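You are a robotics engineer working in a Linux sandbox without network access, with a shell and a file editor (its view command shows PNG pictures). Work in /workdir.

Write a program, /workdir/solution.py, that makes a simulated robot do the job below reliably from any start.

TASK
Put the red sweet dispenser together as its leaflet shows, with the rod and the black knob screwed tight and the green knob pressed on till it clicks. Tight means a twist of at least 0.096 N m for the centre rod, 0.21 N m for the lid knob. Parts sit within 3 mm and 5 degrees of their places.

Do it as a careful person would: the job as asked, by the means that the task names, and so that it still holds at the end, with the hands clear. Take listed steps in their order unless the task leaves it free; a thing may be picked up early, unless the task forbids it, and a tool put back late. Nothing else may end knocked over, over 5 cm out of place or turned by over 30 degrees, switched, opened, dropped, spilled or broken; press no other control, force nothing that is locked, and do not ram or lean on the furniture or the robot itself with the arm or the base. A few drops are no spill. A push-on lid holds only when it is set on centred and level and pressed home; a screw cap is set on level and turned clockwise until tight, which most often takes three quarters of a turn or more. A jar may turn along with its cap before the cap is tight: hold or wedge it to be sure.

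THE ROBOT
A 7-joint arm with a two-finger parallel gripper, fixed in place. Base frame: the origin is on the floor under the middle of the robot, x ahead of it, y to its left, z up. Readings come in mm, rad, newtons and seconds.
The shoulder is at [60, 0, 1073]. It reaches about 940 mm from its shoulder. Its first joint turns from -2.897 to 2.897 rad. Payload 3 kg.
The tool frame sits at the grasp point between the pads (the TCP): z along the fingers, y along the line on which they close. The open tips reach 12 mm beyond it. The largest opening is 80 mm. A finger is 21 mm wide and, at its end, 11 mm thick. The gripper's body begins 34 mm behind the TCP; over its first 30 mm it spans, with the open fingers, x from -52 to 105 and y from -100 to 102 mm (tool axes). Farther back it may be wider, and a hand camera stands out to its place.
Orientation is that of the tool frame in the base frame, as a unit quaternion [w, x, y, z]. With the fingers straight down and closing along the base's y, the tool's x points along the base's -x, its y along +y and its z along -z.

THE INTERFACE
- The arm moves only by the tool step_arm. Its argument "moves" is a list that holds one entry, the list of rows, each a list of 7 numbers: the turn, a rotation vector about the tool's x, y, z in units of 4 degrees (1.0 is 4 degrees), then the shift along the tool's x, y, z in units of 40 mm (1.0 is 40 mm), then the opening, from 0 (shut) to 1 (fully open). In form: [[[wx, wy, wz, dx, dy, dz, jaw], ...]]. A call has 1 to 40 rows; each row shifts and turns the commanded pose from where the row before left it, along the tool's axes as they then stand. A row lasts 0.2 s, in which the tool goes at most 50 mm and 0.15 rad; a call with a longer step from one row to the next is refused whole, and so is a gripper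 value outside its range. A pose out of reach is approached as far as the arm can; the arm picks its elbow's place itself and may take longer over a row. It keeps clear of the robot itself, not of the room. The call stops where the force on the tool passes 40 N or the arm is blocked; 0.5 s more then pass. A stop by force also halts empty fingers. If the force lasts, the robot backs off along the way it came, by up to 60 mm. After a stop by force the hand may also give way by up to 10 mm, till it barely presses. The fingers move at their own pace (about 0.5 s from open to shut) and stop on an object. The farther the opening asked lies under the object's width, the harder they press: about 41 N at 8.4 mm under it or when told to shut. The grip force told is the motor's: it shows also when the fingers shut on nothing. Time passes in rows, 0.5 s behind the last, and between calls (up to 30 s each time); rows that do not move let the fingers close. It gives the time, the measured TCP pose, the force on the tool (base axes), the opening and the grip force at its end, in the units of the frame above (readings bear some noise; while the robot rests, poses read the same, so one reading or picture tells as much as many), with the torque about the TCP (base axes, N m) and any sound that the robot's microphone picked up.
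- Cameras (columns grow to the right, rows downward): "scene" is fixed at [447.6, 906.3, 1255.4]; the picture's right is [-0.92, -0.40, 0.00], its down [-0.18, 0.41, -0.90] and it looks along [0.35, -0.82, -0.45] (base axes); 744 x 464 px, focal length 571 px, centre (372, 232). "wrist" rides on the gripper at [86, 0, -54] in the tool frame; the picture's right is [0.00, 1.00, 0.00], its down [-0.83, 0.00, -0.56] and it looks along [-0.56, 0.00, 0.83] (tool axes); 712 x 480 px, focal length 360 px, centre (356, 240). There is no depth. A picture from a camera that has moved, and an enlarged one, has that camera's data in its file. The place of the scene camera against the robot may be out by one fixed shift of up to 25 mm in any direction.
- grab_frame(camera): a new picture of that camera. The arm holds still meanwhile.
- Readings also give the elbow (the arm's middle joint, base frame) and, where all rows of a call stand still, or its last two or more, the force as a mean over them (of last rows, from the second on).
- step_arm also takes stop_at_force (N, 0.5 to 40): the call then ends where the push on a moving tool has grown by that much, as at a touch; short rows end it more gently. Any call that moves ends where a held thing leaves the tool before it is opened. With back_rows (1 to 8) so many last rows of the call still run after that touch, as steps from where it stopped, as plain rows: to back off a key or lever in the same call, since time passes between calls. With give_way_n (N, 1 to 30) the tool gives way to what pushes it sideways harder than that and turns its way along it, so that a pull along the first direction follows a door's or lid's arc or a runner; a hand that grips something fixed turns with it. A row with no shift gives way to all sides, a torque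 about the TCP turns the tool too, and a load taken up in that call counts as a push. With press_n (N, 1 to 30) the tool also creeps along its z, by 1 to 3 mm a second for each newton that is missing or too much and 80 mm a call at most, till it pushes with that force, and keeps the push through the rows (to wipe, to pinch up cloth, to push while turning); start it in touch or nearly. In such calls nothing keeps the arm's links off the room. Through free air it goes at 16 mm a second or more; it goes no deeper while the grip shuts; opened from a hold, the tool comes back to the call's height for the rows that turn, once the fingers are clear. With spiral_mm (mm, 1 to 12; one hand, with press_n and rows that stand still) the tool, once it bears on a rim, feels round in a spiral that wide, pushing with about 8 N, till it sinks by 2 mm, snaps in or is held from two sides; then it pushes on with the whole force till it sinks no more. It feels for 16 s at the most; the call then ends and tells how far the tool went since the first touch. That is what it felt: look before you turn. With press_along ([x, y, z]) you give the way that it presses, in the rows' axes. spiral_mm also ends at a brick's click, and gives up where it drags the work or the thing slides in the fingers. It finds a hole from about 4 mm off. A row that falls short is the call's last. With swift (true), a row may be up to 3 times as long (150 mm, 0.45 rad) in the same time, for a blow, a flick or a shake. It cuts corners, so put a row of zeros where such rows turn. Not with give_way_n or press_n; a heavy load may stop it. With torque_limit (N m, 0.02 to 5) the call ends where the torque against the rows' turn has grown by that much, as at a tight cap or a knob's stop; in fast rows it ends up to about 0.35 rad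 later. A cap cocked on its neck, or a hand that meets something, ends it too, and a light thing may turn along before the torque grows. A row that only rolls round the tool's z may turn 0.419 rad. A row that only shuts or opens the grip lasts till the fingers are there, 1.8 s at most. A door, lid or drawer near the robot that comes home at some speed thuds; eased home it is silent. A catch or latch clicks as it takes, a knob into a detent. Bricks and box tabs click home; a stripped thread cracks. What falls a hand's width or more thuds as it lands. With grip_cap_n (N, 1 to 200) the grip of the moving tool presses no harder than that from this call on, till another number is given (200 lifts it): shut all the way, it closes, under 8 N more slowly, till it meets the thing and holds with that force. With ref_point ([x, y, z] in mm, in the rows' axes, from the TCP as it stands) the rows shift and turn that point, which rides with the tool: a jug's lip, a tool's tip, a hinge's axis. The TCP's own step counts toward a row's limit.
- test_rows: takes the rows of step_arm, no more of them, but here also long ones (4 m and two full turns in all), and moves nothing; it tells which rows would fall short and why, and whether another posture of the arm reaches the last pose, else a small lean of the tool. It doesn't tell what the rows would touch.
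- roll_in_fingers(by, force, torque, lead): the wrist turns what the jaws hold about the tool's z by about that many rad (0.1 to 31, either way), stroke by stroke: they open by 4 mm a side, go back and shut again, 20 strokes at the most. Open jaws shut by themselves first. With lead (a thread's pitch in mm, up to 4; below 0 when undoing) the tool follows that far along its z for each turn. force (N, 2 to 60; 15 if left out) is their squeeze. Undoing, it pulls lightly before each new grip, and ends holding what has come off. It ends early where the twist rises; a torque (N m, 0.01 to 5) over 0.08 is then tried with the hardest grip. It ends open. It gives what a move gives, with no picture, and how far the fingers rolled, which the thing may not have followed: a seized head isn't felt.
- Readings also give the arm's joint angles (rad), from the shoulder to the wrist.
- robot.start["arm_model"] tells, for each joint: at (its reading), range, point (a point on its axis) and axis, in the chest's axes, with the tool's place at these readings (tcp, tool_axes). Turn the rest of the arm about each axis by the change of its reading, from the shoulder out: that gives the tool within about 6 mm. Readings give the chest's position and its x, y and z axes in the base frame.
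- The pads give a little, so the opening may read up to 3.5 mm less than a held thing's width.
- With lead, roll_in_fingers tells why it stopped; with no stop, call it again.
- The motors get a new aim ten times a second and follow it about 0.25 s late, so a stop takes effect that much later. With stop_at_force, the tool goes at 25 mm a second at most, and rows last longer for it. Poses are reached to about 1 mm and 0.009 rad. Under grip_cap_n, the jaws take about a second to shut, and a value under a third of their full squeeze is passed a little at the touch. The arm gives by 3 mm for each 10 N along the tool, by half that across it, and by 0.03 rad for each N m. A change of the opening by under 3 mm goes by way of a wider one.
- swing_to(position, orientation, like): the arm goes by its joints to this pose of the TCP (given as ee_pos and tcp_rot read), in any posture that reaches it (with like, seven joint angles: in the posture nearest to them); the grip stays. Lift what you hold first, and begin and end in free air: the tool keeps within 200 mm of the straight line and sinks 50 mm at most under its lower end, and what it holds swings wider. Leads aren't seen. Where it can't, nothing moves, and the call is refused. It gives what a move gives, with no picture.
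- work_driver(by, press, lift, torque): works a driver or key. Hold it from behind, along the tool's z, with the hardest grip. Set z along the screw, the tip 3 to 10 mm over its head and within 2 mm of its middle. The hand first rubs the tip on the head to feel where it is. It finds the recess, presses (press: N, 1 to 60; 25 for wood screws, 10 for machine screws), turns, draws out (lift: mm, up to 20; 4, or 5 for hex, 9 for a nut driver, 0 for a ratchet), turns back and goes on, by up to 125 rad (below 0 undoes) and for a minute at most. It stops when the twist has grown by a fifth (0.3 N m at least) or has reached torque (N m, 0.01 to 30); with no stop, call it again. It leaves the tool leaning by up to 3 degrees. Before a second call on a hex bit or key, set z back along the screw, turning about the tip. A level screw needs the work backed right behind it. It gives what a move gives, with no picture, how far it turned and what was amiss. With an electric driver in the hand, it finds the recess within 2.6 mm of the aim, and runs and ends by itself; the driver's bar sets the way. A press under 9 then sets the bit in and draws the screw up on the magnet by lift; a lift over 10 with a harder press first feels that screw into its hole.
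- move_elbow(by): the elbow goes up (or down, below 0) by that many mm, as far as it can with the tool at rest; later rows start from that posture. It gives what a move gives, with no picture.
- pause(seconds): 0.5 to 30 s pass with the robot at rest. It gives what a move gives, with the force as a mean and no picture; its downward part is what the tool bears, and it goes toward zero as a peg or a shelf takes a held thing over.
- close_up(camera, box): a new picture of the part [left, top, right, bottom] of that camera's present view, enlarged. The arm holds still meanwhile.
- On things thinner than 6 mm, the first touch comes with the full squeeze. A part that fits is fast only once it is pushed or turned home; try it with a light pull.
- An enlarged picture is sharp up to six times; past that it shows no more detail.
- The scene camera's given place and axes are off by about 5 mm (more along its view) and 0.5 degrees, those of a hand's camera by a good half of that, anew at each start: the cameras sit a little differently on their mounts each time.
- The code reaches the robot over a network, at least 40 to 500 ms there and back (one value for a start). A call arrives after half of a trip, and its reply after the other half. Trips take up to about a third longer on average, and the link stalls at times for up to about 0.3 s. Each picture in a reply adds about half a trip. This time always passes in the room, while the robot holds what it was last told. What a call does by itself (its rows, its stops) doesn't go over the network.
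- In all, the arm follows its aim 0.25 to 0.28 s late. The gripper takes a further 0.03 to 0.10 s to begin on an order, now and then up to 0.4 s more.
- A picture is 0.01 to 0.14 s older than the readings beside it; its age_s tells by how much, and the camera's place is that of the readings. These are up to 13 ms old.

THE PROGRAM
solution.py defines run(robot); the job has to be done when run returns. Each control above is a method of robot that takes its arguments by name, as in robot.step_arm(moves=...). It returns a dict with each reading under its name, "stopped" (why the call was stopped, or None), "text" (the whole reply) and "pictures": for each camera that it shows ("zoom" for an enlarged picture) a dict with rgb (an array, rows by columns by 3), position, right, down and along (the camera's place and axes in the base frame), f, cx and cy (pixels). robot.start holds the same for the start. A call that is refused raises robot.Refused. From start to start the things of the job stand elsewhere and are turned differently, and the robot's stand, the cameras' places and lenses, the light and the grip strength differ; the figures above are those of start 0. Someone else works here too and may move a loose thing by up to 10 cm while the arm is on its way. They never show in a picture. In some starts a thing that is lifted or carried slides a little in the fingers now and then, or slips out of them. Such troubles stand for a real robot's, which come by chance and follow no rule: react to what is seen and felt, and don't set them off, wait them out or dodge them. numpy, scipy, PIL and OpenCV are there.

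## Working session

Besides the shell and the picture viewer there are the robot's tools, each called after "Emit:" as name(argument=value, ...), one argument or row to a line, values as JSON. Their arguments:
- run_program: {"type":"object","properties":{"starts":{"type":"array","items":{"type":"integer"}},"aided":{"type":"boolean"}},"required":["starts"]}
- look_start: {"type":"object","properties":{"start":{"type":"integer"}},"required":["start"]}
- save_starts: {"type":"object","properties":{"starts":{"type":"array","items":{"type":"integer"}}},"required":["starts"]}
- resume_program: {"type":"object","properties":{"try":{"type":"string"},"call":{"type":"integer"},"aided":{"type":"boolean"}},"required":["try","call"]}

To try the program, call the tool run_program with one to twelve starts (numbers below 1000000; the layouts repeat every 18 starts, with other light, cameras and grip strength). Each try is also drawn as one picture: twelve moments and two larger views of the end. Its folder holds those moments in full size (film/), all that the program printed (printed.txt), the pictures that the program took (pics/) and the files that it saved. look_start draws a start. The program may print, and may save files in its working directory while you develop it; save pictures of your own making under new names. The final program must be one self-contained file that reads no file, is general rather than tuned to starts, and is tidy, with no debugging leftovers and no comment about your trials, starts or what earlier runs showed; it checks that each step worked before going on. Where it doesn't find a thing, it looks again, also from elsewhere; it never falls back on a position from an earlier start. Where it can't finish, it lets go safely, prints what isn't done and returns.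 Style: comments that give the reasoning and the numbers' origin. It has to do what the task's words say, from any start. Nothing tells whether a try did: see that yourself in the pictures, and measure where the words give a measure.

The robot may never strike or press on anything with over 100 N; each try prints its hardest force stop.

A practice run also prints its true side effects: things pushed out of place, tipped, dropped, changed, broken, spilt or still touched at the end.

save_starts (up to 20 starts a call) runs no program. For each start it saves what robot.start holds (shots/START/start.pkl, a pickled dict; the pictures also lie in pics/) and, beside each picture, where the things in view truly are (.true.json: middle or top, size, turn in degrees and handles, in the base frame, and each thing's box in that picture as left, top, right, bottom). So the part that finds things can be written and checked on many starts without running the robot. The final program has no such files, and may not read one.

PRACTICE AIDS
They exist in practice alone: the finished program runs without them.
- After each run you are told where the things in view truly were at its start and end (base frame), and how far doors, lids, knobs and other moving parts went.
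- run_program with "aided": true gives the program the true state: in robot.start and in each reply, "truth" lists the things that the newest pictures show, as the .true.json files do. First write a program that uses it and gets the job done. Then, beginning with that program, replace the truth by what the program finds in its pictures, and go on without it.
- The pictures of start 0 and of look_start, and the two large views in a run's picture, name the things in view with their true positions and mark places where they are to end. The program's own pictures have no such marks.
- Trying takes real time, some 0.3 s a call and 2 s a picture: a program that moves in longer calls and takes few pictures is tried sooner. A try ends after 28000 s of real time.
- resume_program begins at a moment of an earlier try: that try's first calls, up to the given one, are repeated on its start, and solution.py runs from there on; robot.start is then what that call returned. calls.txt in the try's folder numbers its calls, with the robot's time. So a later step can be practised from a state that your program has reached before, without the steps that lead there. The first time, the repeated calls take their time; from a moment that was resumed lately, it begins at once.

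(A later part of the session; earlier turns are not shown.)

```bash
cd /workdir && cat src/a_geometry.py src/b_vision.py
```

```text
"""Puts the sweet dispenser together in the order of its leaflet.

Each thing has a small model of its edges and its bulk. The edges are fitted to
the hand camera's pictures: on the table, in the fingers and in the finished
place. The bulk is what the hand is planned around. Lengths are in mm, angles
in rad unless named otherwise, and poses are 4 x 4 matrices in the base frame.
"""
import itertools
from contextlib import suppress
from functools import cache

import cv2
import numpy as np
from scipy.optimize import least_squares
from scipy.spatial.transform import Rotation

DEG = np.pi / 180
UP = np.array([0.0, 0.0, 1.0])


class Setback(Exception):
    """A step didn't work; it is tried again from what is seen then."""


# ---------------------------------------------------------------- poses

def frame(position=(0, 0, 0), rotation=np.eye(3)):
    pose = np.eye(4)
    pose[:3, :3], pose[:3, 3] = rotation, position
    return pose


def shift(x=0.0, y=0.0, z=0.0):
    return frame((x, y, z))


def turn(x=0.0, y=0.0, z=0.0):
    return frame(rotation=cv2.Rodrigues(np.array([x, y, z], float))[0])


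def inverse(pose):
    return frame(-pose[:3, :3].T @ pose[:3, 3], pose[:3, :3].T)


def carry(pose, points):
    return np.asarray(points, float) @ pose[:3, :3].T + pose[:3, 3]


def nudge(six):
    return shift(*six[:3]) @ turn(*six[3:])


def rotvec(pose):
    return Rotation.from_matrix(pose[:3, :3]).as_rotvec()


def length(vectors):
    return np.linalg.norm(vectors, axis=-1)


def unit(vectors):
    return vectors / (length(vectors)[..., None] + 1e-12)


def wrap(angle):
    return (angle + np.pi) % (2 * np.pi) - np.pi


def heading(pose):
    return np.arctan2(pose[1, 0], pose[0, 0])


def tilt(pose):
    return np.arccos(np.clip(pose[2, 2], -1, 1))


def apart(a, b):
    return length(a[:3, 3] - b[:3, 3])


def swing(a, b):
    """The shortest turn that takes direction a to direction b."""
    axis = np.cross(a, b)
    return turn(*unit(axis) * np.arctan2(length(axis), np.dot(a, b)))


DOWN = turn(y=np.pi)    # fingers down, camera on the robot's side


def hand(yaw, lean=0.0):
    """A downward tool; with lean its fingers point away from the camera's side."""
    return turn(z=yaw) @ DOWN @ turn(y=-lean)


# ---------------------------------------------------------------- shapes

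def arc(radius, z, x=0.0, y=0.0, span=(0, 360)):
    """Points and tangents of a level circle, or of a part of it."""
    count = max(48, int(radius * (span[1] - span[0]) * DEG / 1.5))
    a = np.linspace(*span, count, endpoint=False) * DEG
    return (np.c_[x + radius * np.cos(a), y + radius * np.sin(a), np.full(count, z)],
            np.c_[-np.sin(a), np.cos(a), np.zeros(count)])


def line(a, b, step=1.5):
    a, b = np.array(a, float), np.array(b, float)
    count = max(2, int(length(b - a) / step))
    along = (np.arange(count) + 0.5) / count
    return a + along[:, None] * (b - a), np.tile(unit(b - a), (count, 1))


def spoke(degrees, r0, r1, z):
    c, s = np.cos(degrees * DEG), np.sin(degrees * DEG)
    return line((r0 * c, r0 * s, z), (r1 * c, r1 * s, z))


def outline(*corners):
    return [line(a, b) for a, b in zip(corners, corners[1:] + corners[:1])]


class Shape:
    """A thing in its own frame, whose origin is the middle of its foot.

    edges: its sharp edges. tubes: round solids (inner radius, outer radius,
    bottom, top). boxes: solids (low corner, high corner). walls: round sides
    whose outline shows (radius, bottom, radius, top). core: points inside it,
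    which show its colour from any side. opaque: the tubes that can't be seen
    through, where those aren't all.
    """

    def __init__(self, edges=(), tubes=(), boxes=(), walls=(), colour=None, core=(),
                 opaque=None):
        self.points = np.vstack([np.zeros((0, 3))] + [e[0] for e in edges])
        self.tangents = np.vstack([np.zeros((0, 3))] + [e[1] for e in edges])
        self.tubes, self.boxes, self.walls = tubes, np.array(boxes, float), walls
        self.colour, self.opaque = colour, opaque or tubes
        self.core = np.vstack([np.zeros((0, 3))] + [e[0][::4] for e in core])
        self.hull = np.vstack([self.points[::4]] + [arc(outer, z)[0][::4] for _, outer, *ends in tubes
                                                    for z in np.linspace(*ends, 3)])
        self.middle = np.array([0, 0, self.hull[:, 2].max(initial=0) / 2])
        self.radius = length(self.hull - self.middle).max(initial=0)

    def edges(self, eye, most):
        """Of about `most` points on edges and side outlines, those that can be seen from eye."""
        points, tangents = [self.points], [self.tangents]
        for r0, z0, r1, z1 in self.walls:
            away = length(eye[:2])
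            if away > 1.2 * max(r0, r1):
                for side in (-1, 1):
                    a = np.arctan2(eye[1], eye[0]) + side * np.arccos(r1 / away)
                    c, s = np.cos(a), np.sin(a)
                    # Long straight lines are common in a room, so they get no more say than a rim.
                    p, t = line((r0 * c, r0 * s, z0), (r1 * c, r1 * s, z1), max(1.5, (z1 - z0) / 24))
                    points.append(p)
                    tangents.append(t)
        every = 1 + sum(map(len, points)) // most
        points, tangents = np.vstack(points)[::every], np.vstack(tangents)[::every]
        seen = ~self.hides(points, eye)
        return points[seen], tangents[seen]

    def hides(self, points, eye, skin=0.4):
        """Which points have this solid between them and eye."""
        hidden = np.zeros(len(points), bool)
        ray = eye - points
        ray[abs(ray) < 1e-9] = 1e-9

        def slab(axis, low, high):
            t = (np.array([[low + skin], [high - skin]]) - points[:, axis]) / ray[:, axis]
            return t.min(0), t.max(0)

        def barrel(radius):
            a, b = (ray[:, :2] ** 2).sum(1), (ray[:, :2] * points[:, :2]).sum(1)
            root = np.sqrt(np.maximum(b * b - a * ((points[:, :2] ** 2).sum(1) - radius ** 2), 0))
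            return (-b - root) / a, (-b + root) / a

        def common(*spans):
            return (np.max([s[0] for s in spans], 0).clip(0),
                    np.min([s[1] for s in spans], 0).clip(max=1))

        for inner, outer, bottom, top in self.opaque:
            enter, leave = common(slab(2, bottom, top), barrel(outer - skin))
            bore = barrel(inner + skin)
            hidden |= (enter < leave) & ~((inner > 0) & (bore[0] <= enter) & (leave <= bore[1]))
        for low, high in self.boxes:
            enter, leave = common(*(slab(k, low[k], high[k]) for k in range(3)))
            hidden |= enter < leave
        return hidden

    def distance(self, points):
        """How far each point is from the solid (below 0 inside it)."""
        def beyond(*excess):
            return (np.sqrt(sum(np.maximum(e, 0) ** 2 for e in excess))
                    + np.minimum(np.maximum.reduce(excess), 0))

        x, y, z = np.moveaxis(points, -1, 0)
        radius = np.hypot(x, y)
        found = [beyond(np.maximum(inner - radius, radius - outer) if inner else radius - outer,
                        np.maximum(bottom - z, z - top))
                 for inner, outer, bottom, top in self.tubes]
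        found += [beyond(*(np.maximum(a - v, v - b) for a, v, b in zip(low, (x, y, z), high)))
                  for low, high in self.boxes]
        return np.minimum.reduce(found)


def stacked(layers):
    """One shape for (shape, height) pairs on a common axis; only the lowest has boxes."""
    def lifted(tubes, z):
        return [(inner, outer, bottom + z, top + z) for inner, outer, bottom, top in tubes]

    return Shape(edges=[(shape.points + z * UP, shape.tangents) for shape, z in layers],
                 tubes=[t for shape, z in layers for t in lifted(shape.tubes, z)],
                 opaque=[t for shape, z in layers for t in lifted(shape.opaque, z)],
                 walls=[(r0, z0 + z, r1, z1 + z) for shape, z in layers for r0, z0, r1, z1 in shape.walls],
                 boxes=layers[0][0].boxes)


# All sizes below were measured in enlarged pictures taken from several sides.
# The dispenser's frame has x away from the chute and the side box towards -y.
# Boxes reach down into the table, so that nothing can seem to fit under them.
STUD_TOP = 110.5
PIN = (0.0, -93.8)
TRAY_RING = (-109.0, 0.0)
BASE = Shape(
    edges=[arc(58.8, 102.7), arc(56.5, 103.4), arc(54.5, 101.3), arc(48.8, 94.5),
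           arc(3, STUD_TOP), arc(3.75, 70.6, *PIN),
           arc(27.5, 12.4, *TRAY_RING), arc(30.6, 12.3, *TRAY_RING),
           line((-144, -34, 6), (-144, 34, 6)),
           *(line((-143, y, 6), (-70, y, 6)) for y in (-35, 35)),
           spoke(155, 23, 41, 65.6), spoke(205, 23, 41, 65.6)],
    tubes=[(0, 65.7, 0, 11), (0, 58.8, 0, 65.6), (48.8, 58.8, 65, 94.5), (54.5, 58.8, 94, 101.6),
           (56, 58.8, 101, 103), (0, 5.5, 65, 102), (0, 3.3, 102, STUD_TOP)],
    boxes=[((-19, -112, -20), (19, -55, 60)), ((-144, -35, -20), (-55, 35, 6)),
           ((-83, -19, 44), (-55, 19, 60)), ((-2.5, -96, 60), (2.5, -91, 71))],
    colour="red",
    core=[arc(50, 100), arc(52, 20), arc(35, 50), arc(15, 3, *TRAY_RING), arc(10, 30, 0, -98),
          arc(12, 50, 0, -75), arc(10, 10, 0, -98)])

# The table top, and in its frame the shelving at its right edge and the wall behind.
TABLE_FRONT = Shape(edges=[line((-300, -413, 0), (-300, 413, 0))])
TABLE_SIDES = Shape(edges=[line((-300, y, 0), (300, y, 0)) for y in (-413, 413)])
TABLE = Shape(boxes=[((-300, -413, -40), (300, 413, 0))])
SHELVING = Shape(boxes=[((-177, -900, 28), (320, -421, 65)), ((-179, -900, 28), (-167, -421, 143)),
                        ((-119, -900, 348), (320, -421, 465)), ((305, -900, 0), (500, 900, 900))])

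# The leaflet is an A3 card that leans back from its lower edge; its stand fills the room behind.
LEAFLET_LEAN = 30 * DEG
LEAFLET = Shape(edges=outline((0, -210, 0), (0, 210, 0), (0, 210, 297), (0, -210, 297)),
                boxes=[((0, -210, 0), (100, 210, 297))])
BOARD = Shape(edges=outline((-85, -30, 12), (85, -30, 12), (85, 30, 12), (-85, 30, 12)),
              boxes=[((-85, -30, -20), (85, 30, 12))], colour="wood",
              core=[line((-78, y, 9), (78, y, 9)) for y in (-20, 20)])

# The parts' edges are rounded off, so they show about 1 mm inside the parts' full heights.
GEAR = Shape(edges=[arc(12, 18.7), arc(5.9, 19.3), arc(12, 4.3), arc(37.8, 3.8)],
             tubes=[(6, 37.5, 0, 3.8), (6, 12, 0, 19)], walls=[(12, 4.5, 12, 18.7)],
             colour="yellow", core=[arc(30, 3), arc(18, 3)])
WHEEL = Shape(edges=[arc(18, 24.9), arc(12.5, 25.4), arc(44.8, 12.9), arc(44.8, 0.3)],
              tubes=[(12.5, 44.8, 0.3, 13), (12.5, 18, 0.3, 25)], walls=[(17.9, 14, 17.9, 24.9)],
              colour="white", core=[arc(43, 12), arc(15.2, 24)])
# The guard's plate spans 240 degrees; in its place the gap faces +x.
GUARD = Shape(edges=[arc(23.9, 13.5), arc(18.6, 14.2), arc(48.2, 2, span=(60, 300)),
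                     spoke(60, 25, 48, 2), spoke(300, 25, 48, 2)],
              tubes=[(18.6, 48, 0, 2.2), (18.6, 24, 0, 13.8)], walls=[(24, 3, 24, 13.5)],
              colour="blue", core=[arc(38, 2, span=(66, 294)), arc(21.3, 13)])
ROD = Shape(edges=[arc(8.9, 98.9), arc(9, 0), arc(3, 126.8)],
            tubes=[(0, 9, 0, 99), (0, 3.9, 99, 126), (0, 3, 99, 127)],
            walls=[(9, 0, 9, 99), (3.95, 100, 3.95, 126)], core=[line((0, 0, 8), (0, 0, 92))])
# Of the clear drum, mainly a frosted band at each end shows.
DRUM = Shape(edges=[arc(50.65, z) for z in (0.3, 3.3, 106.4, 109.4)]
             + [arc(53.8, z) for z in (-0.5, 3.1, 106, 108.8)],
             tubes=[(50.7, 54, 0, 110)], opaque=[(50.7, 53.8, 0, 3), (50.7, 53.8, 106.3, 109)])
LID = Shape(edges=[arc(19.5, 22.9), arc(4.4, 23.4), arc(58.8, 8.8), arc(58.8, 0.2)],
            tubes=[(0, 58.8, 0, 9), (0, 19.5, 0, 23.1)], walls=[(19.5, 10, 19.5, 22.9)],
            colour="red", core=[arc(50, 8), arc(30, 8)])
BLACK_KNOB = Shape(edges=[arc(15, 18.2), arc(15, 0.5)], tubes=[(0, 15, 0.5, 18.4)],
                   walls=[(14.9, 1, 14.9, 18)], colour="black", core=[arc(10, 15), arc(10, 6)])
GREEN_KNOB = Shape(edges=[arc(17, 22.5), arc(17, 0.6)], tubes=[(0, 17, 0.6, 22.7)],
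                   walls=[(16.8, 1, 16.8, 22)], colour="green", core=[arc(12, 19), arc(12, 8)])
CUP = Shape(edges=[arc(27.4, 33.3), arc(25.8, 33.8), arc(24.9, 0)],
            tubes=[(25.5, 26, 0, 33.4), (0, 24.9, 0, 2)], walls=[(25.1, 0, 27.4, 33.3)])

# ---------------------------------------------------------------- seeing

# The hand camera's nominal place on the tool; columns: right, down, along.
MOUNT = frame((86.1, 0, -53.7), [[0, -0.8269, -0.5624], [1, 0, 0], [0, -0.5624, 0.8269]])
DIRECTIONS = 8      # edge directions that a search tells apart


def finger_boxes(opening):
    """Pad, slanted stem and root of both fingers, as corner points in the tool frame."""
    sections = [(11, 0, 11), (-8, 0, 14), (-27, 14, 27), (-36, 14, 27)]     # z, inner y, outer y
    return [np.array([(x, side * (opening / 2 + y), z) for z, *ys in pair for y in ys
                      for x in (-10.5, 10.5)])
            for side in (-1, 1) for pair in zip(sections, sections[1:])]


class View:
    """One picture. error is the camera's offset on its mount, shared by all its pictures."""

    def __init__(self, picture, error, opening=None):
        axes = np.array([picture[k] for k in ("right", "down", "along")], float).T
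        self.given = frame(picture["position"], Rotation.from_matrix(axes).as_matrix())
        self.error, self.f = error, picture["f"]
        self.centre = np.array([picture["cx"], picture["cy"]]) - 0.5
        self.image = cv2.GaussianBlur(picture["rgb"].astype(np.float32), (0, 0), 1.0)
        self.tool = self.given @ inverse(MOUNT)
        self.free = np.zeros(self.image.shape[:2], np.uint8)
        self.free[4:-4, 4:-4] = 1
        self.cache = {}
        if opening is not None:
            for corners in finger_boxes(opening):
                # 1 mm more all round covers what the finger's model leaves out.
                corners = corners + np.sign(corners - corners.mean(0))
                hull = cv2.convexHull(self.project(carry(self.tool, corners)).astype(np.int32))
                cv2.fillConvexPoly(self.free, hull, 0)

    @property
    def pose(self):
        return self.given @ nudge(self.error)

    @property
    def eye(self):
        return self.pose[:3, 3]

    def project(self, points, pose=None):
        local = carry(inverse(self.pose if pose is None else pose), points)
        return local[..., :2] / np.maximum(local[..., 2:], 1.0) * self.f + self.centre

    def scale(self, point):
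        """Pixels for each mm at this point."""
        return self.f / max(carry(inverse(self.pose), point)[2], 30.0)

    def pixels(self, points, shifts=np.zeros((1, 3))):
        """Flat pixel numbers for each shift and point; those outside land on the masked border."""
        back = inverse(self.pose)
        x, y, depth = (carry(back, points).T.astype(np.float32)[:, None]
                       + (back[:3, :3] @ shifts.T).astype(np.float32)[..., None])
        scale = np.float32(self.f) / np.maximum(depth, 1)
        rows, columns = self.free.shape
        u, v = ((a * scale + float(c + 0.5)).clip(0, n - 1).astype(np.int32)
                for a, c, n in zip((x, y), self.centre, (columns, rows)))
        return v * columns + u

    def shows(self, points):
        return self.free.take(self.pixels(points)[0]) > 0

    def normals(self, points, tangents):
        along = unit(self.project(points + 0.2 * tangents) - self.project(points))
        return np.c_[along[:, 1], -along[:, 0]]

    def edge_maps(self, slack):
        """For each direction, how clear an edge (0 to 1) lies within slack pixels."""
        if "edges" not in self.cache:
            gx, gy = (cv2.Sobel(self.image, cv2.CV_32F, *d, scale=1 / 8) for d in ((1, 0), (0, 1)))
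            xx, yy, xy = (gx * gx).sum(2), (gy * gy).sum(2), (gx * gy).sum(2)
            contrast = np.hypot(xx - yy, 2 * xy) / (self.image.mean(2) + 40) ** 2
            # Grain and soft shadows change by under 1.5 % a pixel, the drum's rim by 4 %.
            strength = contrast ** 2 / (contrast ** 2 + 0.02 ** 4)
            angle = np.arctan2(2 * xy, xx - yy)
            self.cache["edges"] = [
                (255 * strength * np.cos(angle - 2 * np.pi * k / DIRECTIONS).clip(0) ** 2)
                .astype(np.uint8) for k in range(DIRECTIONS)]
        if slack not in self.cache:
            disc = cv2.getStructuringElement(cv2.MORPH_ELLIPSE, (2 * slack + 1,) * 2)
            maps = [cv2.dilate(m, disc) for m in self.cache["edges"]]
            # Clutter has edges in all directions; a true edge has none across it.
            self.cache[slack] = np.array([cv2.addWeighted(m, 1, maps[k - DIRECTIONS // 2], -0.4, 0)
                                          for k, m in enumerate(maps)])
        return self.cache[slack]

    def colour(self, name):
        """Where the picture has this colour. Ratios of channels outlast changes of light."""
        if name not in self.cache:
            red, green, blue = np.moveaxis(np.log(self.image + 4), 2, 0)
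            a, b = red - green, blue - green
            table = (a < -0.07) & (a > -0.3) & (b - a > 0.02) & (b < 0.1) & (self.free > 0)
            light = green - np.median(green[table] if table.mean() > 0.03 else green)
            tinge = np.median(a[table]) if table.mean() > 0.03 else -0.17
            grey = (abs(a + 0.05) < 0.17) & (abs(b) < 0.2)
            self.cache.update(
                red=(a > 0.42) & (abs(b) < 0.3), yellow=(a > 0) & (a < 0.5) & (b < -0.5),
                wood=(a > 0.08) & (a < 0.42) & (b < -0.18) & (b > -0.7),
                blue=(a < -0.3) & (b > 0.24), green=(a < -0.32) & (b < -0.22),
                white=grey & (light > 0.1), black=grey & (light < -0.33), grey=grey,
                steel=grey & (a > tinge + 0.05))
        return self.cache[name]


def unhidden(points, eye, hiders):
    seen = np.ones(len(points), bool)
    for shape, pose in hiders:
        seen &= ~shape.hides(carry(inverse(pose), points), carry(inverse(pose), eye))
    return seen


def thinned(count, most):
    return np.linspace(0, count - 1, min(count, most)).astype(int)


def visible_edges(shape, pose, view, hiders=(), most=400):
    """Up to `most` edge points (own frame) that face the view, and their normals in it."""
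    points, tangents = shape.edges(carry(inverse(pose), view.eye), 2 * most)
    chosen = thinned(len(points), most)
    chosen = chosen[unhidden(carry(pose, points[chosen]), view.eye, hiders)]
    points, tangents = points[chosen], tangents[chosen]
    return points, view.normals(carry(pose, points), tangents @ pose[:3, :3].T)


def colour_share(shape, pose, views, shifts, hiders=(), most=24):
    """How much of the thing would have its colour at each shift from pose."""
    # Standing, the rod mirrors the table; lying, it mirrors the ceiling.
    colour = "steel" if shape is ROD and abs(pose[2, 2]) < 0.3 else shape.colour
    if not colour:
        return np.ones(len(shifts))
    coloured, sampled = np.zeros(len(shifts)), np.zeros(len(shifts))
    core = carry(pose, shape.core[thinned(len(shape.core), most)])
    for view in views:
        at = view.pixels(core[unhidden(core, view.eye, hiders)], shifts)
        free = view.free.take(at)
        shaded = colour in ("white", "steel") and apart(view.pose, pose) < 200     # by the hand
        coloured += (view.colour("grey" if shaded else colour).take(at) * free).sum(1)
        sampled += free.sum(1)
    return coloured / np.maximum(sampled, 1)


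def match(shape, pose, views, shifts=np.zeros((1, 3)), slack=0.0, hiders=(), most=400, least=0.3):
    """How well (0 to 1) edges and colour agree with the thing at each shift from pose.

    slack is how far, in mm, an edge may be off. Where under the share `least`
    of the edges is in view, the score drops, so that it can't be high by chance.
    """
    found, sought = np.zeros(len(shifts)), np.zeros(len(shifts))
    for view in views:
        points, normals = visible_edges(shape, pose, view, hiders, most)
        maps = view.edge_maps(int(np.clip(round(slack * view.scale(pose[:3, 3])), 1, 8)))
        kind = np.rint(np.arctan2(normals[:, 1], normals[:, 0]) / np.pi * DIRECTIONS).astype(int)
        at = view.pixels(carry(pose, points), shifts)
        free = view.free.take(at)
        found += (maps.take(at + kind % DIRECTIONS * view.free.size) * free).sum(1) / 255
        sought += free.sum(1)
    score = found / np.maximum(sought, least * min(most, len(shape.points)))
    # Highlights bleach up to a third of a glossy part.
    return score * (colour_share(shape, pose, views, shifts, hiders, most // 4) / 0.7).clip(max=1)


def grid(radius, step, first=(1, 0, 0), second=(0, 1, 0)):
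    steps = np.arange(-(radius // step), radius // step + 1) * step
    a, b = (g.reshape(-1, 1) for g in np.meshgrid(steps, steps))
    return a * np.array(first) + b * np.array(second)


def best_match(shape, poses, views, shifts, slack, hiders=(), most=120, least=0.3):
    """The best of these poses under these shifts: (score, pose)."""
    best = (0.0, poses[0])
    for pose in poses:
        scores = match(shape, pose, views, shifts, slack, hiders, most, least)
        if scores.max() > best[0]:
            # With slack the best shifts form a plateau; its middle is the answer.
            top = shifts[scores.argmax()]
            plateau = (scores > 0.97 * scores.max()) & (length(shifts - top) < 3 * slack + 0.1)
            best = (scores.max(), shift(*shifts[plateau].mean(0)) @ pose)
    return best


def nearest_edges(view, at, normals, window):
    """From each pixel in `at`, the signed distance to the edge along its normal, and a weight."""
    steps = np.arange(-np.ceil(window) - 1, np.ceil(window) + 1.1, 0.5)
    across = (at[:, None] + normals[:, None] * steps[:, None]).astype(np.float32)
    along = np.c_[-normals[:, 1], normals[:, 0]].astype(np.float32)[:, None]
    profile = sum(cv2.remap(view.image, across + k * along, None, cv2.INTER_LINEAR)
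                  for k in (-1, 0, 1)) / 3
    slope = length(profile[:, 2:] - profile[:, :-2])
    left, mid, right = slope[:, :-2], slope[:, 1:-1], slope[:, 2:]
    contrast = mid / (profile.mean((1, 2))[:, None] + 40)
    peaks = (mid >= left) & (mid > right)
    merit = peaks * np.sqrt(contrast) * np.exp(-(steps[2:-2] / window) ** 2)
    i, k = np.arange(len(at)), merit.argmax(1)
    fine = (left[i, k] - right[i, k]) / (left[i, k] - 2 * mid[i, k] + right[i, k] - 1e-9) / 4
    weight = peaks[i, k] * contrast[i, k] ** 4 / (contrast[i, k] ** 4 + 0.02 ** 4)
    return steps[2:-2][k] + fine.clip(-0.25, 0.25), weight


def fit(shape, pose, views, spread, hiders=(), windows=(2.0, 1.5, 1.0, 0.8, 0.6, 0.6),
        camera_spread=None):
    """The pose near `pose` at which the model's edges lie on those of the pictures.

    spread: how far each shift (mm) and turn (degrees) of the thing's own frame
    may be off; 0 keeps it. With camera_spread the camera's offset is fitted too.
    """
    units = np.array([1, 1, 1, DEG, DEG, DEG])
    sigma = np.r_[spread * units, np.zeros(6) if camera_spread is None else camera_spread * units]
    loose = np.flatnonzero(sigma)
    x = np.r_[np.zeros(6), views[0].error]
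    for window in windows:
        normal, pull = np.diag(np.ones(len(loose))), -x[loose] / sigma[loose]
        for view in views:
            now = pose @ nudge(x[:6])
            points, normals = visible_edges(shape, now, view, hiders, max(400, len(shape.points) // 3))
            seen = view.shows(carry(now, points))
            points, normals = points[seen], normals[seen]
            if len(points) < 8:
                continue

            def pixels(y):
                return view.project(carry(pose @ nudge(y[:6]), points), view.given @ nudge(y[6:]))

            at, reach = pixels(x), max(window * view.scale(now[:3, 3]), 1.5)
            miss, weight = nearest_edges(view, at, normals, reach)
            # Neighbouring points share their errors, so each counts as good to 1.5 pixels only.
            weight = weight / (1 + (miss / (0.4 * reach)) ** 2) ** 2 / 1.5 ** 2
            slopes = np.array([((pixels(x + 0.01 * sigma * (np.arange(12) == k)) - at) * normals)
                               .sum(1) * 100 for k in loose])
            normal += (slopes * weight) @ slopes.T
            pull += (slopes * weight) @ miss
        x[loose] += np.linalg.solve(normal, pull) * sigma[loose]
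        views[0].error[:] = x[6:]
    return pose @ nudge(x[:6])


def search(shape, attitudes, views, spots):
    """Rough poses of the thing resting at these spots in any of these attitudes, best first.

    Its outline is taken to stay the same within a tile of 56 mm.
    """
    found = {}
    for attitude in attitudes:
        likely = spots[colour_share(shape, attitude, views, spots) > 0.3]
        for tile in np.unique(np.rint(likely[:, :2] / 56), axis=0):
            pose = shift(*tile * 56, spots[0, 2]) @ attitude
            seeing = [v for v in views if v.shows(carry(pose, shape.middle) + grid(28, 28)).any()]
            best = best_match(shape, [pose], seeing, grid(28, 3.5), 2.3, most=64, least=len(views) / 4)
            found[tuple(tile)] = max(best, found.get(tuple(tile), best), key=lambda f: f[0])
    return [pose for score, pose in sorted(found.values(), key=lambda f: -f[0]) if score > 0.1]


CAMERA_SPREAD = np.array([3, 3, 3, 0.4, 0.4, 0.4])      # mm and degrees, from the data sheet


def calibrate(site, views):
    """Fits the dispenser's pose and the camera's offset on its mount to the same pictures.

    The rim has several edges close together, which a fit from afar would mix
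    up. So each picture is first matched by itself, and the offset that explains
    their disagreement is the start for the common fit.
    """
    error = views[0].error
    marks = BASE.points[::15]
    seen = []
    for view in views:
        poses = [site @ shift(z=z) @ turn(z=yaw * DEG) for z in range(-8, 9, 2) for yaw in (-2, 0, 2)]
        _, pose = best_match(BASE, poses, [view], grid(8, 1), 0.5, most=200)
        pose = fit(BASE, pose, [view], np.array([2, 2, 2, 0, 0, 1.5]), windows=(1.5, 1.2, 1, 0.8))
        shown = marks[view.shows(carry(pose, marks))]
        seen.append((view, shown, view.project(carry(pose, shown))))
    sigma = np.r_[5, 5, 2, 1e-3, 1e-3, 2, CAMERA_SPREAD] * np.tile([1, 1, 1, DEG, DEG, DEG], 2)

    def misses(x):
        return np.concatenate([x / sigma] + [
            (view.project(carry(site @ nudge(x[:6]), shown), view.given @ nudge(x[6:])) - at).ravel()
            for view, shown, at in seen])

    x = least_squares(misses, np.r_[np.zeros(6), error], x_scale=sigma, loss="soft_l1").x
    error[:] = x[6:]
    site = shift(*carry(site, x[:3])) @ turn(z=heading(site) + x[5])
    return fit(BASE, site, views, np.array([3, 3, 2, 0, 0, 1]), camera_spread=CAMERA_SPREAD,
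               windows=(1.2, 1.0, 0.8, 0.8, 0.6, 0.6))
```

```bash
cd /workdir && cat src/c_arm.py src/d_plan.py
```

```text
# ---------------------------------------------------------------- moving

def partway(a, b, share):
    return shift(*(b[:3, 3] - a[:3, 3]) * share) @ a @ turn(*rotvec(inverse(a) @ b) * share)


def between(a, b, step, turn_step):
    """Poses on the straight way from a to b, without a."""
    count = max(1, int(np.ceil(max(apart(a, b) / step,
                                   length(rotvec(inverse(a) @ b)) / turn_step))))
    return [partway(a, b, k / count) for k in range(1, count + 1)]


class Arm:
    """The robot's controls in terms of poses.

    Rows go on from the commanded pose, which the robot doesn't tell. The tool
    sticks up to 1 mm to either side of it, so `aim` averages the readings.
    """

    def __init__(self, robot):
        self.robot = robot
        self.error = np.zeros(6)        # of the hand camera on its mount
        self.offset = np.zeros(3)       # of the pose readings against the camera's places
        self.heard = ""
        self.take(robot.start)
        self.jaw = 0.0 if robot.start["grip_force"] > 5 else min(self.width / 80, 1.0)

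    def take(self, reply, goal=None):
        """Notes a reply; goal is the commanded pose where that is known."""
        w, x, y, z = reply["tcp_rot"]
        self.pose = frame(reply["ee_pos"] + self.offset,
                          Rotation.from_quat([x, y, z, w]).as_matrix())
        self.reply, self.width = reply, reply["grip_width"]
        self.force = np.array(reply.get("mean force", reply["force"]))
        self.heard += "".join(text for text in reply["text"].splitlines() if text.startswith("heard"))
        if goal is None:
            self.aim, self.samples = self.pose, 0
        else:
            self.samples += 1
            self.aim = partway(goal, self.pose, max(1 / self.samples, 0.25))
        return reply

    def rows(self, poses):
        changes = [inverse(a) @ b for a, b in zip([self.aim] + poses, poses)]
        return [np.r_[rotvec(c) / (4 * DEG), c[:3, 3] / 40, self.jaw].tolist() for c in changes]

    def follow(self, poses, step=40.0, turn_step=0.13, rest=0, **options):
        """Goes through these poses, then rests for some rows; tells whether it got there."""
        poses = [p for a, b in zip([self.aim] + poses, poses) for p in between(a, b, step, turn_step)]
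        poses += poses[-1:] * rest
        while poses:
            now, poses = poses[:40], poses[40:]
            reply = self.robot.step_arm(moves=[self.rows(now)], **options)
            whole = not reply["stopped"] and "out of reach" not in reply["text"]
            self.take(reply, now[-1] if whole and "press_n" not in options else None)
            if not whole:
                return False
        return True

    def swing_to(self, pose, joints):
        """Goes to the pose by the joints, into the posture nearest to the given one."""
        x, y, z, w = Rotation.from_matrix(pose[:3, :3]).as_quat()
        reply = self.robot.swing_to(position=(pose[:3, 3] - self.offset).tolist(),
                                    orientation=[w, x, y, z], like=joints.tolist())
        self.take(reply, None if reply["stopped"] else pose)
        return not reply["stopped"]

    def grip(self, opening):
        self.jaw = float(np.clip(opening / 80, 0, 1))
        self.follow([self.aim])

    def look(self, point=None, radius=0.0):
        """A picture of the hand camera, enlarged to the ball round point if there is one."""
        if point is None:
            picture = self.robot.grab_frame(camera="wrist")["pictures"]["wrist"]
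        else:
            lens = self.robot.start["pictures"]["wrist"]
            size = np.array(lens["rgb"].shape[1::-1])
            *across, depth = carry(inverse(self.pose @ MOUNT @ nudge(self.error)), point)
            scale = lens["f"] / max(depth, 1)
            half = size / 2 * np.clip(2 * radius * scale / size[1], 1 / 6, 1)
            middle = np.clip(np.array(across) * scale + size / 2, half, size - half)
            box = np.rint(np.r_[middle - half, middle + half]).astype(int).tolist()
            picture = self.robot.close_up(camera="wrist", box=box)["pictures"]["zoom"]
        view = View(picture, self.error, self.width)
        # Everything is measured by the camera, so its idea of the tool's place counts.
        change = view.tool[:3, 3] - self.pose[:3, 3]
        self.offset, self.aim, self.pose = self.offset + change, shift(*change) @ self.aim, view.tool
        return view


# ---------------------------------------------------------------- planning

SHOULDER = np.array([60.0, 0.0, 1073.0])
# From the arm model of robot.start: shoulder to elbow, elbow to wrist, the
# wrist's offset from the tool's axis, and the TCP's distance from that offset.
UPPER_ARM, FOREARM, WRIST_OFFSET, HAND_LENGTH = 326.6, 392.8, 88.0, 207.0
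ROLL_LIMITS = (-3.648, 2.077)       # the last joint; 0 has the camera on the robot's side
ROLL_MIDDLE = sum(ROLL_LIMITS) / 2


def dot(a, b):
    return (a * b).sum(-1, keepdims=True)


def posture(poses):
    """For tool poses: elbow, wrist, skew, last joint's angle, and whether the arm reaches them.

    The elbow is taken to stay up. The wrist's place depends on the forearm's
    direction, and that on the wrist's place; a few rounds settle both. Skew is
    the sideways lean of a nearly straight wrist, for which the forearm has to spin.
    """
    x, z = poses[:, :3, 0], poses[:, :3, 2]
    wrist = flange = poses[:, :3, 3] - HAND_LENGTH * z
    for _ in range(4):
        span = length(wrist - SHOULDER)[:, None]
        out = unit((wrist - SHOULDER) * (1, 1, 0))
        rise = np.arcsin((wrist - SHOULDER)[:, 2:] / span)
        lift, drop = (np.arccos(np.clip((a * a + span * span - b * b) / (2 * a * span), -1, 1))
                      for a, b in ((UPPER_ARM, FOREARM), (FOREARM, UPPER_ARM)))
        elbow = SHOULDER + UPPER_ARM * (out * np.cos(rise + lift) + UP * np.sin(rise + lift))
        pitch = rise - drop - 12.1 * DEG        # the forearm is cranked at the elbow
        side = np.cross(UP, out)
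        hinge = np.cross(out * np.cos(pitch) + UP * np.sin(pitch), z)
        bend = dot(hinge, side)
        # With a straight wrist the hinge is undefined, and the elbow gives way instead.
        offset = unit(np.cross(z, hinge * np.tanh(bend / 0.1) + 0.05 * side))
        wrist = flange - WRIST_OFFSET * offset
    roll = np.arctan2(dot(np.cross(x, offset), z), -dot(x, offset))[:, 0]
    roll = ROLL_MIDDLE + wrap(roll - ROLL_MIDDLE)
    # 11 mm short of a straight arm, and 0.15 to 0.25 rad inside the joints' limits.
    reached = ((span[:, 0] < UPPER_ARM + FOREARM - 11) & (span[:, 0] > 240) & (bend[:, 0] > -0.4)
               & (roll > ROLL_LIMITS[0] + 0.25) & (roll < ROLL_LIMITS[1] - 0.25))
    return elbow, wrist, (abs(dot(z, side)) * (bend < 0.2))[:, 0], roll, reached


def joints(pose):
    """About the joint angles of the elbow-up posture; 14.6 and 26.7 degrees are the links' cranks."""
    elbow, wrist, _, roll, _ = (values[0] for values in posture(pose[None]))
    out, upper = unit((wrist - SHOULDER) * (1, 1, 0)), unit(elbow - SHOULDER)
    lift = np.arctan2(upper @ out, upper[2]) - 14.6 * DEG
    bend = np.arccos(upper @ unit(wrist - elbow)) + 26.7 * DEG
    lean = np.arctan2(pose[:3, 2] @ out, -pose[2, 2])
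    return np.array([bearing(wrist), lift, 0, bend, 0, np.pi - lift - bend - lean, roll])


def skin(low, high, step, gap):
    """Points on the faces of a box, each with the gap that it has to keep."""
    axes = [np.linspace(a, b, int(np.ceil((b - a) / step)) + 1) for a, b in zip(low, high)]
    points = np.stack(np.meshgrid(*axes), -1).reshape(-1, 3)
    points = points[((points == low) | (points == high)).any(1)]
    return np.c_[points, np.full(len(points), gap)]


# The hand in the tool frame, from the data sheet, pictures and touch: its body, the camera and the
# plug on its side as boxes; then as balls the body's round bulge, the camera's bracket and the last links.
HAND = np.vstack(
    [skin((-32, -102, -97), (32, 102, -37), 17, 3), skin((79, -14, -82), (109, 14, -49), 16, 3),
     skin((-32, -104, -150), (32, 104, -100), 35, 8),
     [(0, -53, -84, 55), (0, -27, -84, 54), (0, 0, -86, 54), (0, 27, -81, 54), (0, 53, -76, 55)],
     [(x, 0, -100 + 0.4 * (x - 30), 22) for x in (45, 60, 75)],
     [(42, -42, -125, 42), (0, 0, -125, 55), (0, 0, -150, 60), (0, 0, -180, 65), (0, 0, -215, 68),
      (0, 0, -250, 68)]])
# The forearm as balls: share of the way from wrist to elbow, offset to the left, radius.
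# Near the wrist it runs as a plate on the left side.
FOREARM_BALLS = np.array([(t, 0, 75) for t in np.linspace(0, 1, 8)] + [(t, 80, 55) for t in (0, 0.12, 0.24, 0.36)])
# One finger from its pad's face outward: the tip, and the stem, which is twice as thick.
FINGER = np.vstack([skin((-10.5, 0, -3), (10.5, 12, 11), 11, 0), skin((-10.5, 4, -25), (10.5, 24, -3), 11, 0)])


def hand_points(opening):
    """The hand with its fingers at this opening."""
    finger = FINGER + (0, opening / 2, 0, 0)
    return np.vstack([HAND, finger, finger * (1, -1, 1, 1)])


def clearance(poses, points, obstacles):
    """For each tool pose, how near (mm) the points on the tool and the forearm come to anything.

    Out of reach counts as deep inside.
    """
    poses = np.array(poses)
    elbow, wrist, _, _, reached = posture(poses)
    nearest = np.full(len(poses), -1e3)
    poses, elbow, wrist = poses[reached], elbow[reached, None], wrist[reached, None]
    placed = points[:, :3] @ poses[:, :3, :3].transpose(0, 2, 1) + poses[:, None, :3, 3]
    left = unit(np.cross(poses[:, None, :3, 3] - wrist, poses[:, None, :3, 2]))
    placed = np.hstack([placed, wrist + FOREARM_BALLS[:, :1] * (elbow - wrist) + FOREARM_BALLS[:, 1:2] * left])
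    gaps = np.r_[points[:, 3], FOREARM_BALLS[:, 2]]
    nearest[reached] = np.min([(shape.distance(carry(inverse(pose), placed)) - gaps).min(1)
                               for shape, pose in obstacles], 0)
    return nearest


def bearing(point):
    return np.arctan2(point[1] - SHOULDER[1], point[0] - SHOULDER[0])


def polar(pose):
    """Bearing, radius and height about the shoulder, and yaw (unwrapped), pitch and roll."""
    point = pose[:3, 3]
    yaw, pitch, roll = Rotation.from_matrix((pose @ DOWN)[:3, :3]).as_euler("ZYX")
    yaw = wrap(yaw - bearing(point) + ROLL_MIDDLE) - ROLL_MIDDLE
    return np.array([bearing(point), length((point - SHOULDER)[:2]), point[2], yaw, pitch, roll])


def unpolar(values):
    angle, radius, height, yaw, pitch, roll = values
    return (shift(*SHOULDER[:2]) @ turn(z=angle) @ shift(radius, 0, height) @ turn(z=yaw)
            @ turn(y=pitch) @ turn(x=roll) @ DOWN)


def hops(corners):
    """The way through these polar corners as short hops, each a list of poses 20 mm apart.

    A hop by the joints bulges by about 6 mm over 130 mm of reach or height, and
    hardly at all in bearing and yaw.
    """
    found = []
    for p, q in zip(corners, corners[1:]):
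        count = int(np.ceil(length((q - p) * (150, 1, 1, 50, 250, 250)) / 130))
        steps = int(np.ceil(length((q - p) * (max(p[1], q[1]), 1, 1, 170, 250, 250)) / 20 / max(count, 1)))
        found += [[unpolar(p + (q - p) * (k + (i + 1) / steps) / count) for i in range(steps)]
                  for k in range(count)]
    return found


ROOM = 20.0     # the air that the hand keeps round itself where it can


def open_route(start, goal, points, obstacles):
    """Hops from start to goal, each with its least clearance, or None.

    The way is as low as the things below allow. Going round the shoulder keeps
    it in reach and the last joint inside its range.
    """
    a, b = polar(start), polar(goal)
    ways = [[a, b]]
    for rise, radius in itertools.product((0, 30, 60, 100, 150, 220), (1e3, 680, 560, 440)):
        ups = [np.r_[p[:2], max(a[2], b[2]) + rise, p[3:]] for p in (a, b)]
        ins = [np.r_[p[0], min(p[1], radius), p[2:]] for p in ups]
        ways += [[a, ups[0], *ins, ups[1], b], [a, *ins, b]][:1 + (radius < max(a[1], b[1]))]
    # Where a lean would fold the wrist too far on the way, the hand goes upright in between.
    ways += [[a, *(p * (1, 1, 1, 1, 0, 0) for p in way[1:-1]), b] for way in ways[1:]]
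    at_ends = clearance([start, goal], points, obstacles)
    best, best_shortfall = None, np.inf
    for way in map(hops, ways):
        if not way:
            return []
        poses = np.vstack(way)
        # Near the two ends there can't be more room than they have themselves.
        away = np.array([length(poses[:, :3, 3] - end[:3, 3]) for end in (start, goal)])
        wanted = np.minimum((at_ends[:, None] - 2 + 0.2 * away).min(0), ROOM)
        needed = np.minimum((np.minimum(at_ends, 3)[:, None] - 4 + 0.04 * away).min(0), 3)
        found = clearance(poses, points, obstacles)
        shortfall = (wanted - found).max()
        if shortfall < best_shortfall and (found > needed).all():
            least = np.minimum(found, np.r_[at_ends[0], found[:-1]])
            least = np.minimum.reduceat(least, np.cumsum([0] + [len(hop) for hop in way[:-1]]))
            best, best_shortfall = list(zip(way, least)), shortfall
            if shortfall <= 0:
                break
    return best


def way_out(pose, points, obstacles):
    """Small shifts from a cramped pose to one with room: each frees the hand most, or lifts it."""
    steps = np.array([s for s in itertools.product((-6, 0, 6), (-6, 0, 6), (0, 6)) if any(s)])
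    poses, room = [pose], clearance([pose], points, obstacles)[0]
    while room < ROOM and len(poses) < 40:
        onward = [shift(*step) @ poses[-1] for step in steps]
        found = clearance(onward, points, obstacles)
        k = np.argmax(found + 0.1 * steps[:, 2])
        if found[k] < min(room, 2) - 0.2:
            break
        poses.append(onward[k])
        room = found[k]
    return poses


def route(start, goal, points, obstacles):
    """As open_route; where that finds none, the hand first works free of what hems in its ends."""
    way = open_route(start, goal, points, obstacles)
    if way is None:
        out, back = (way_out(end, points, obstacles) for end in (start, goal))
        way = open_route(out[-1], back[-1], points, obstacles)
        if way is not None:
            return [(out, 0)] + way + [(back[::-1], 0)]
    return way
```

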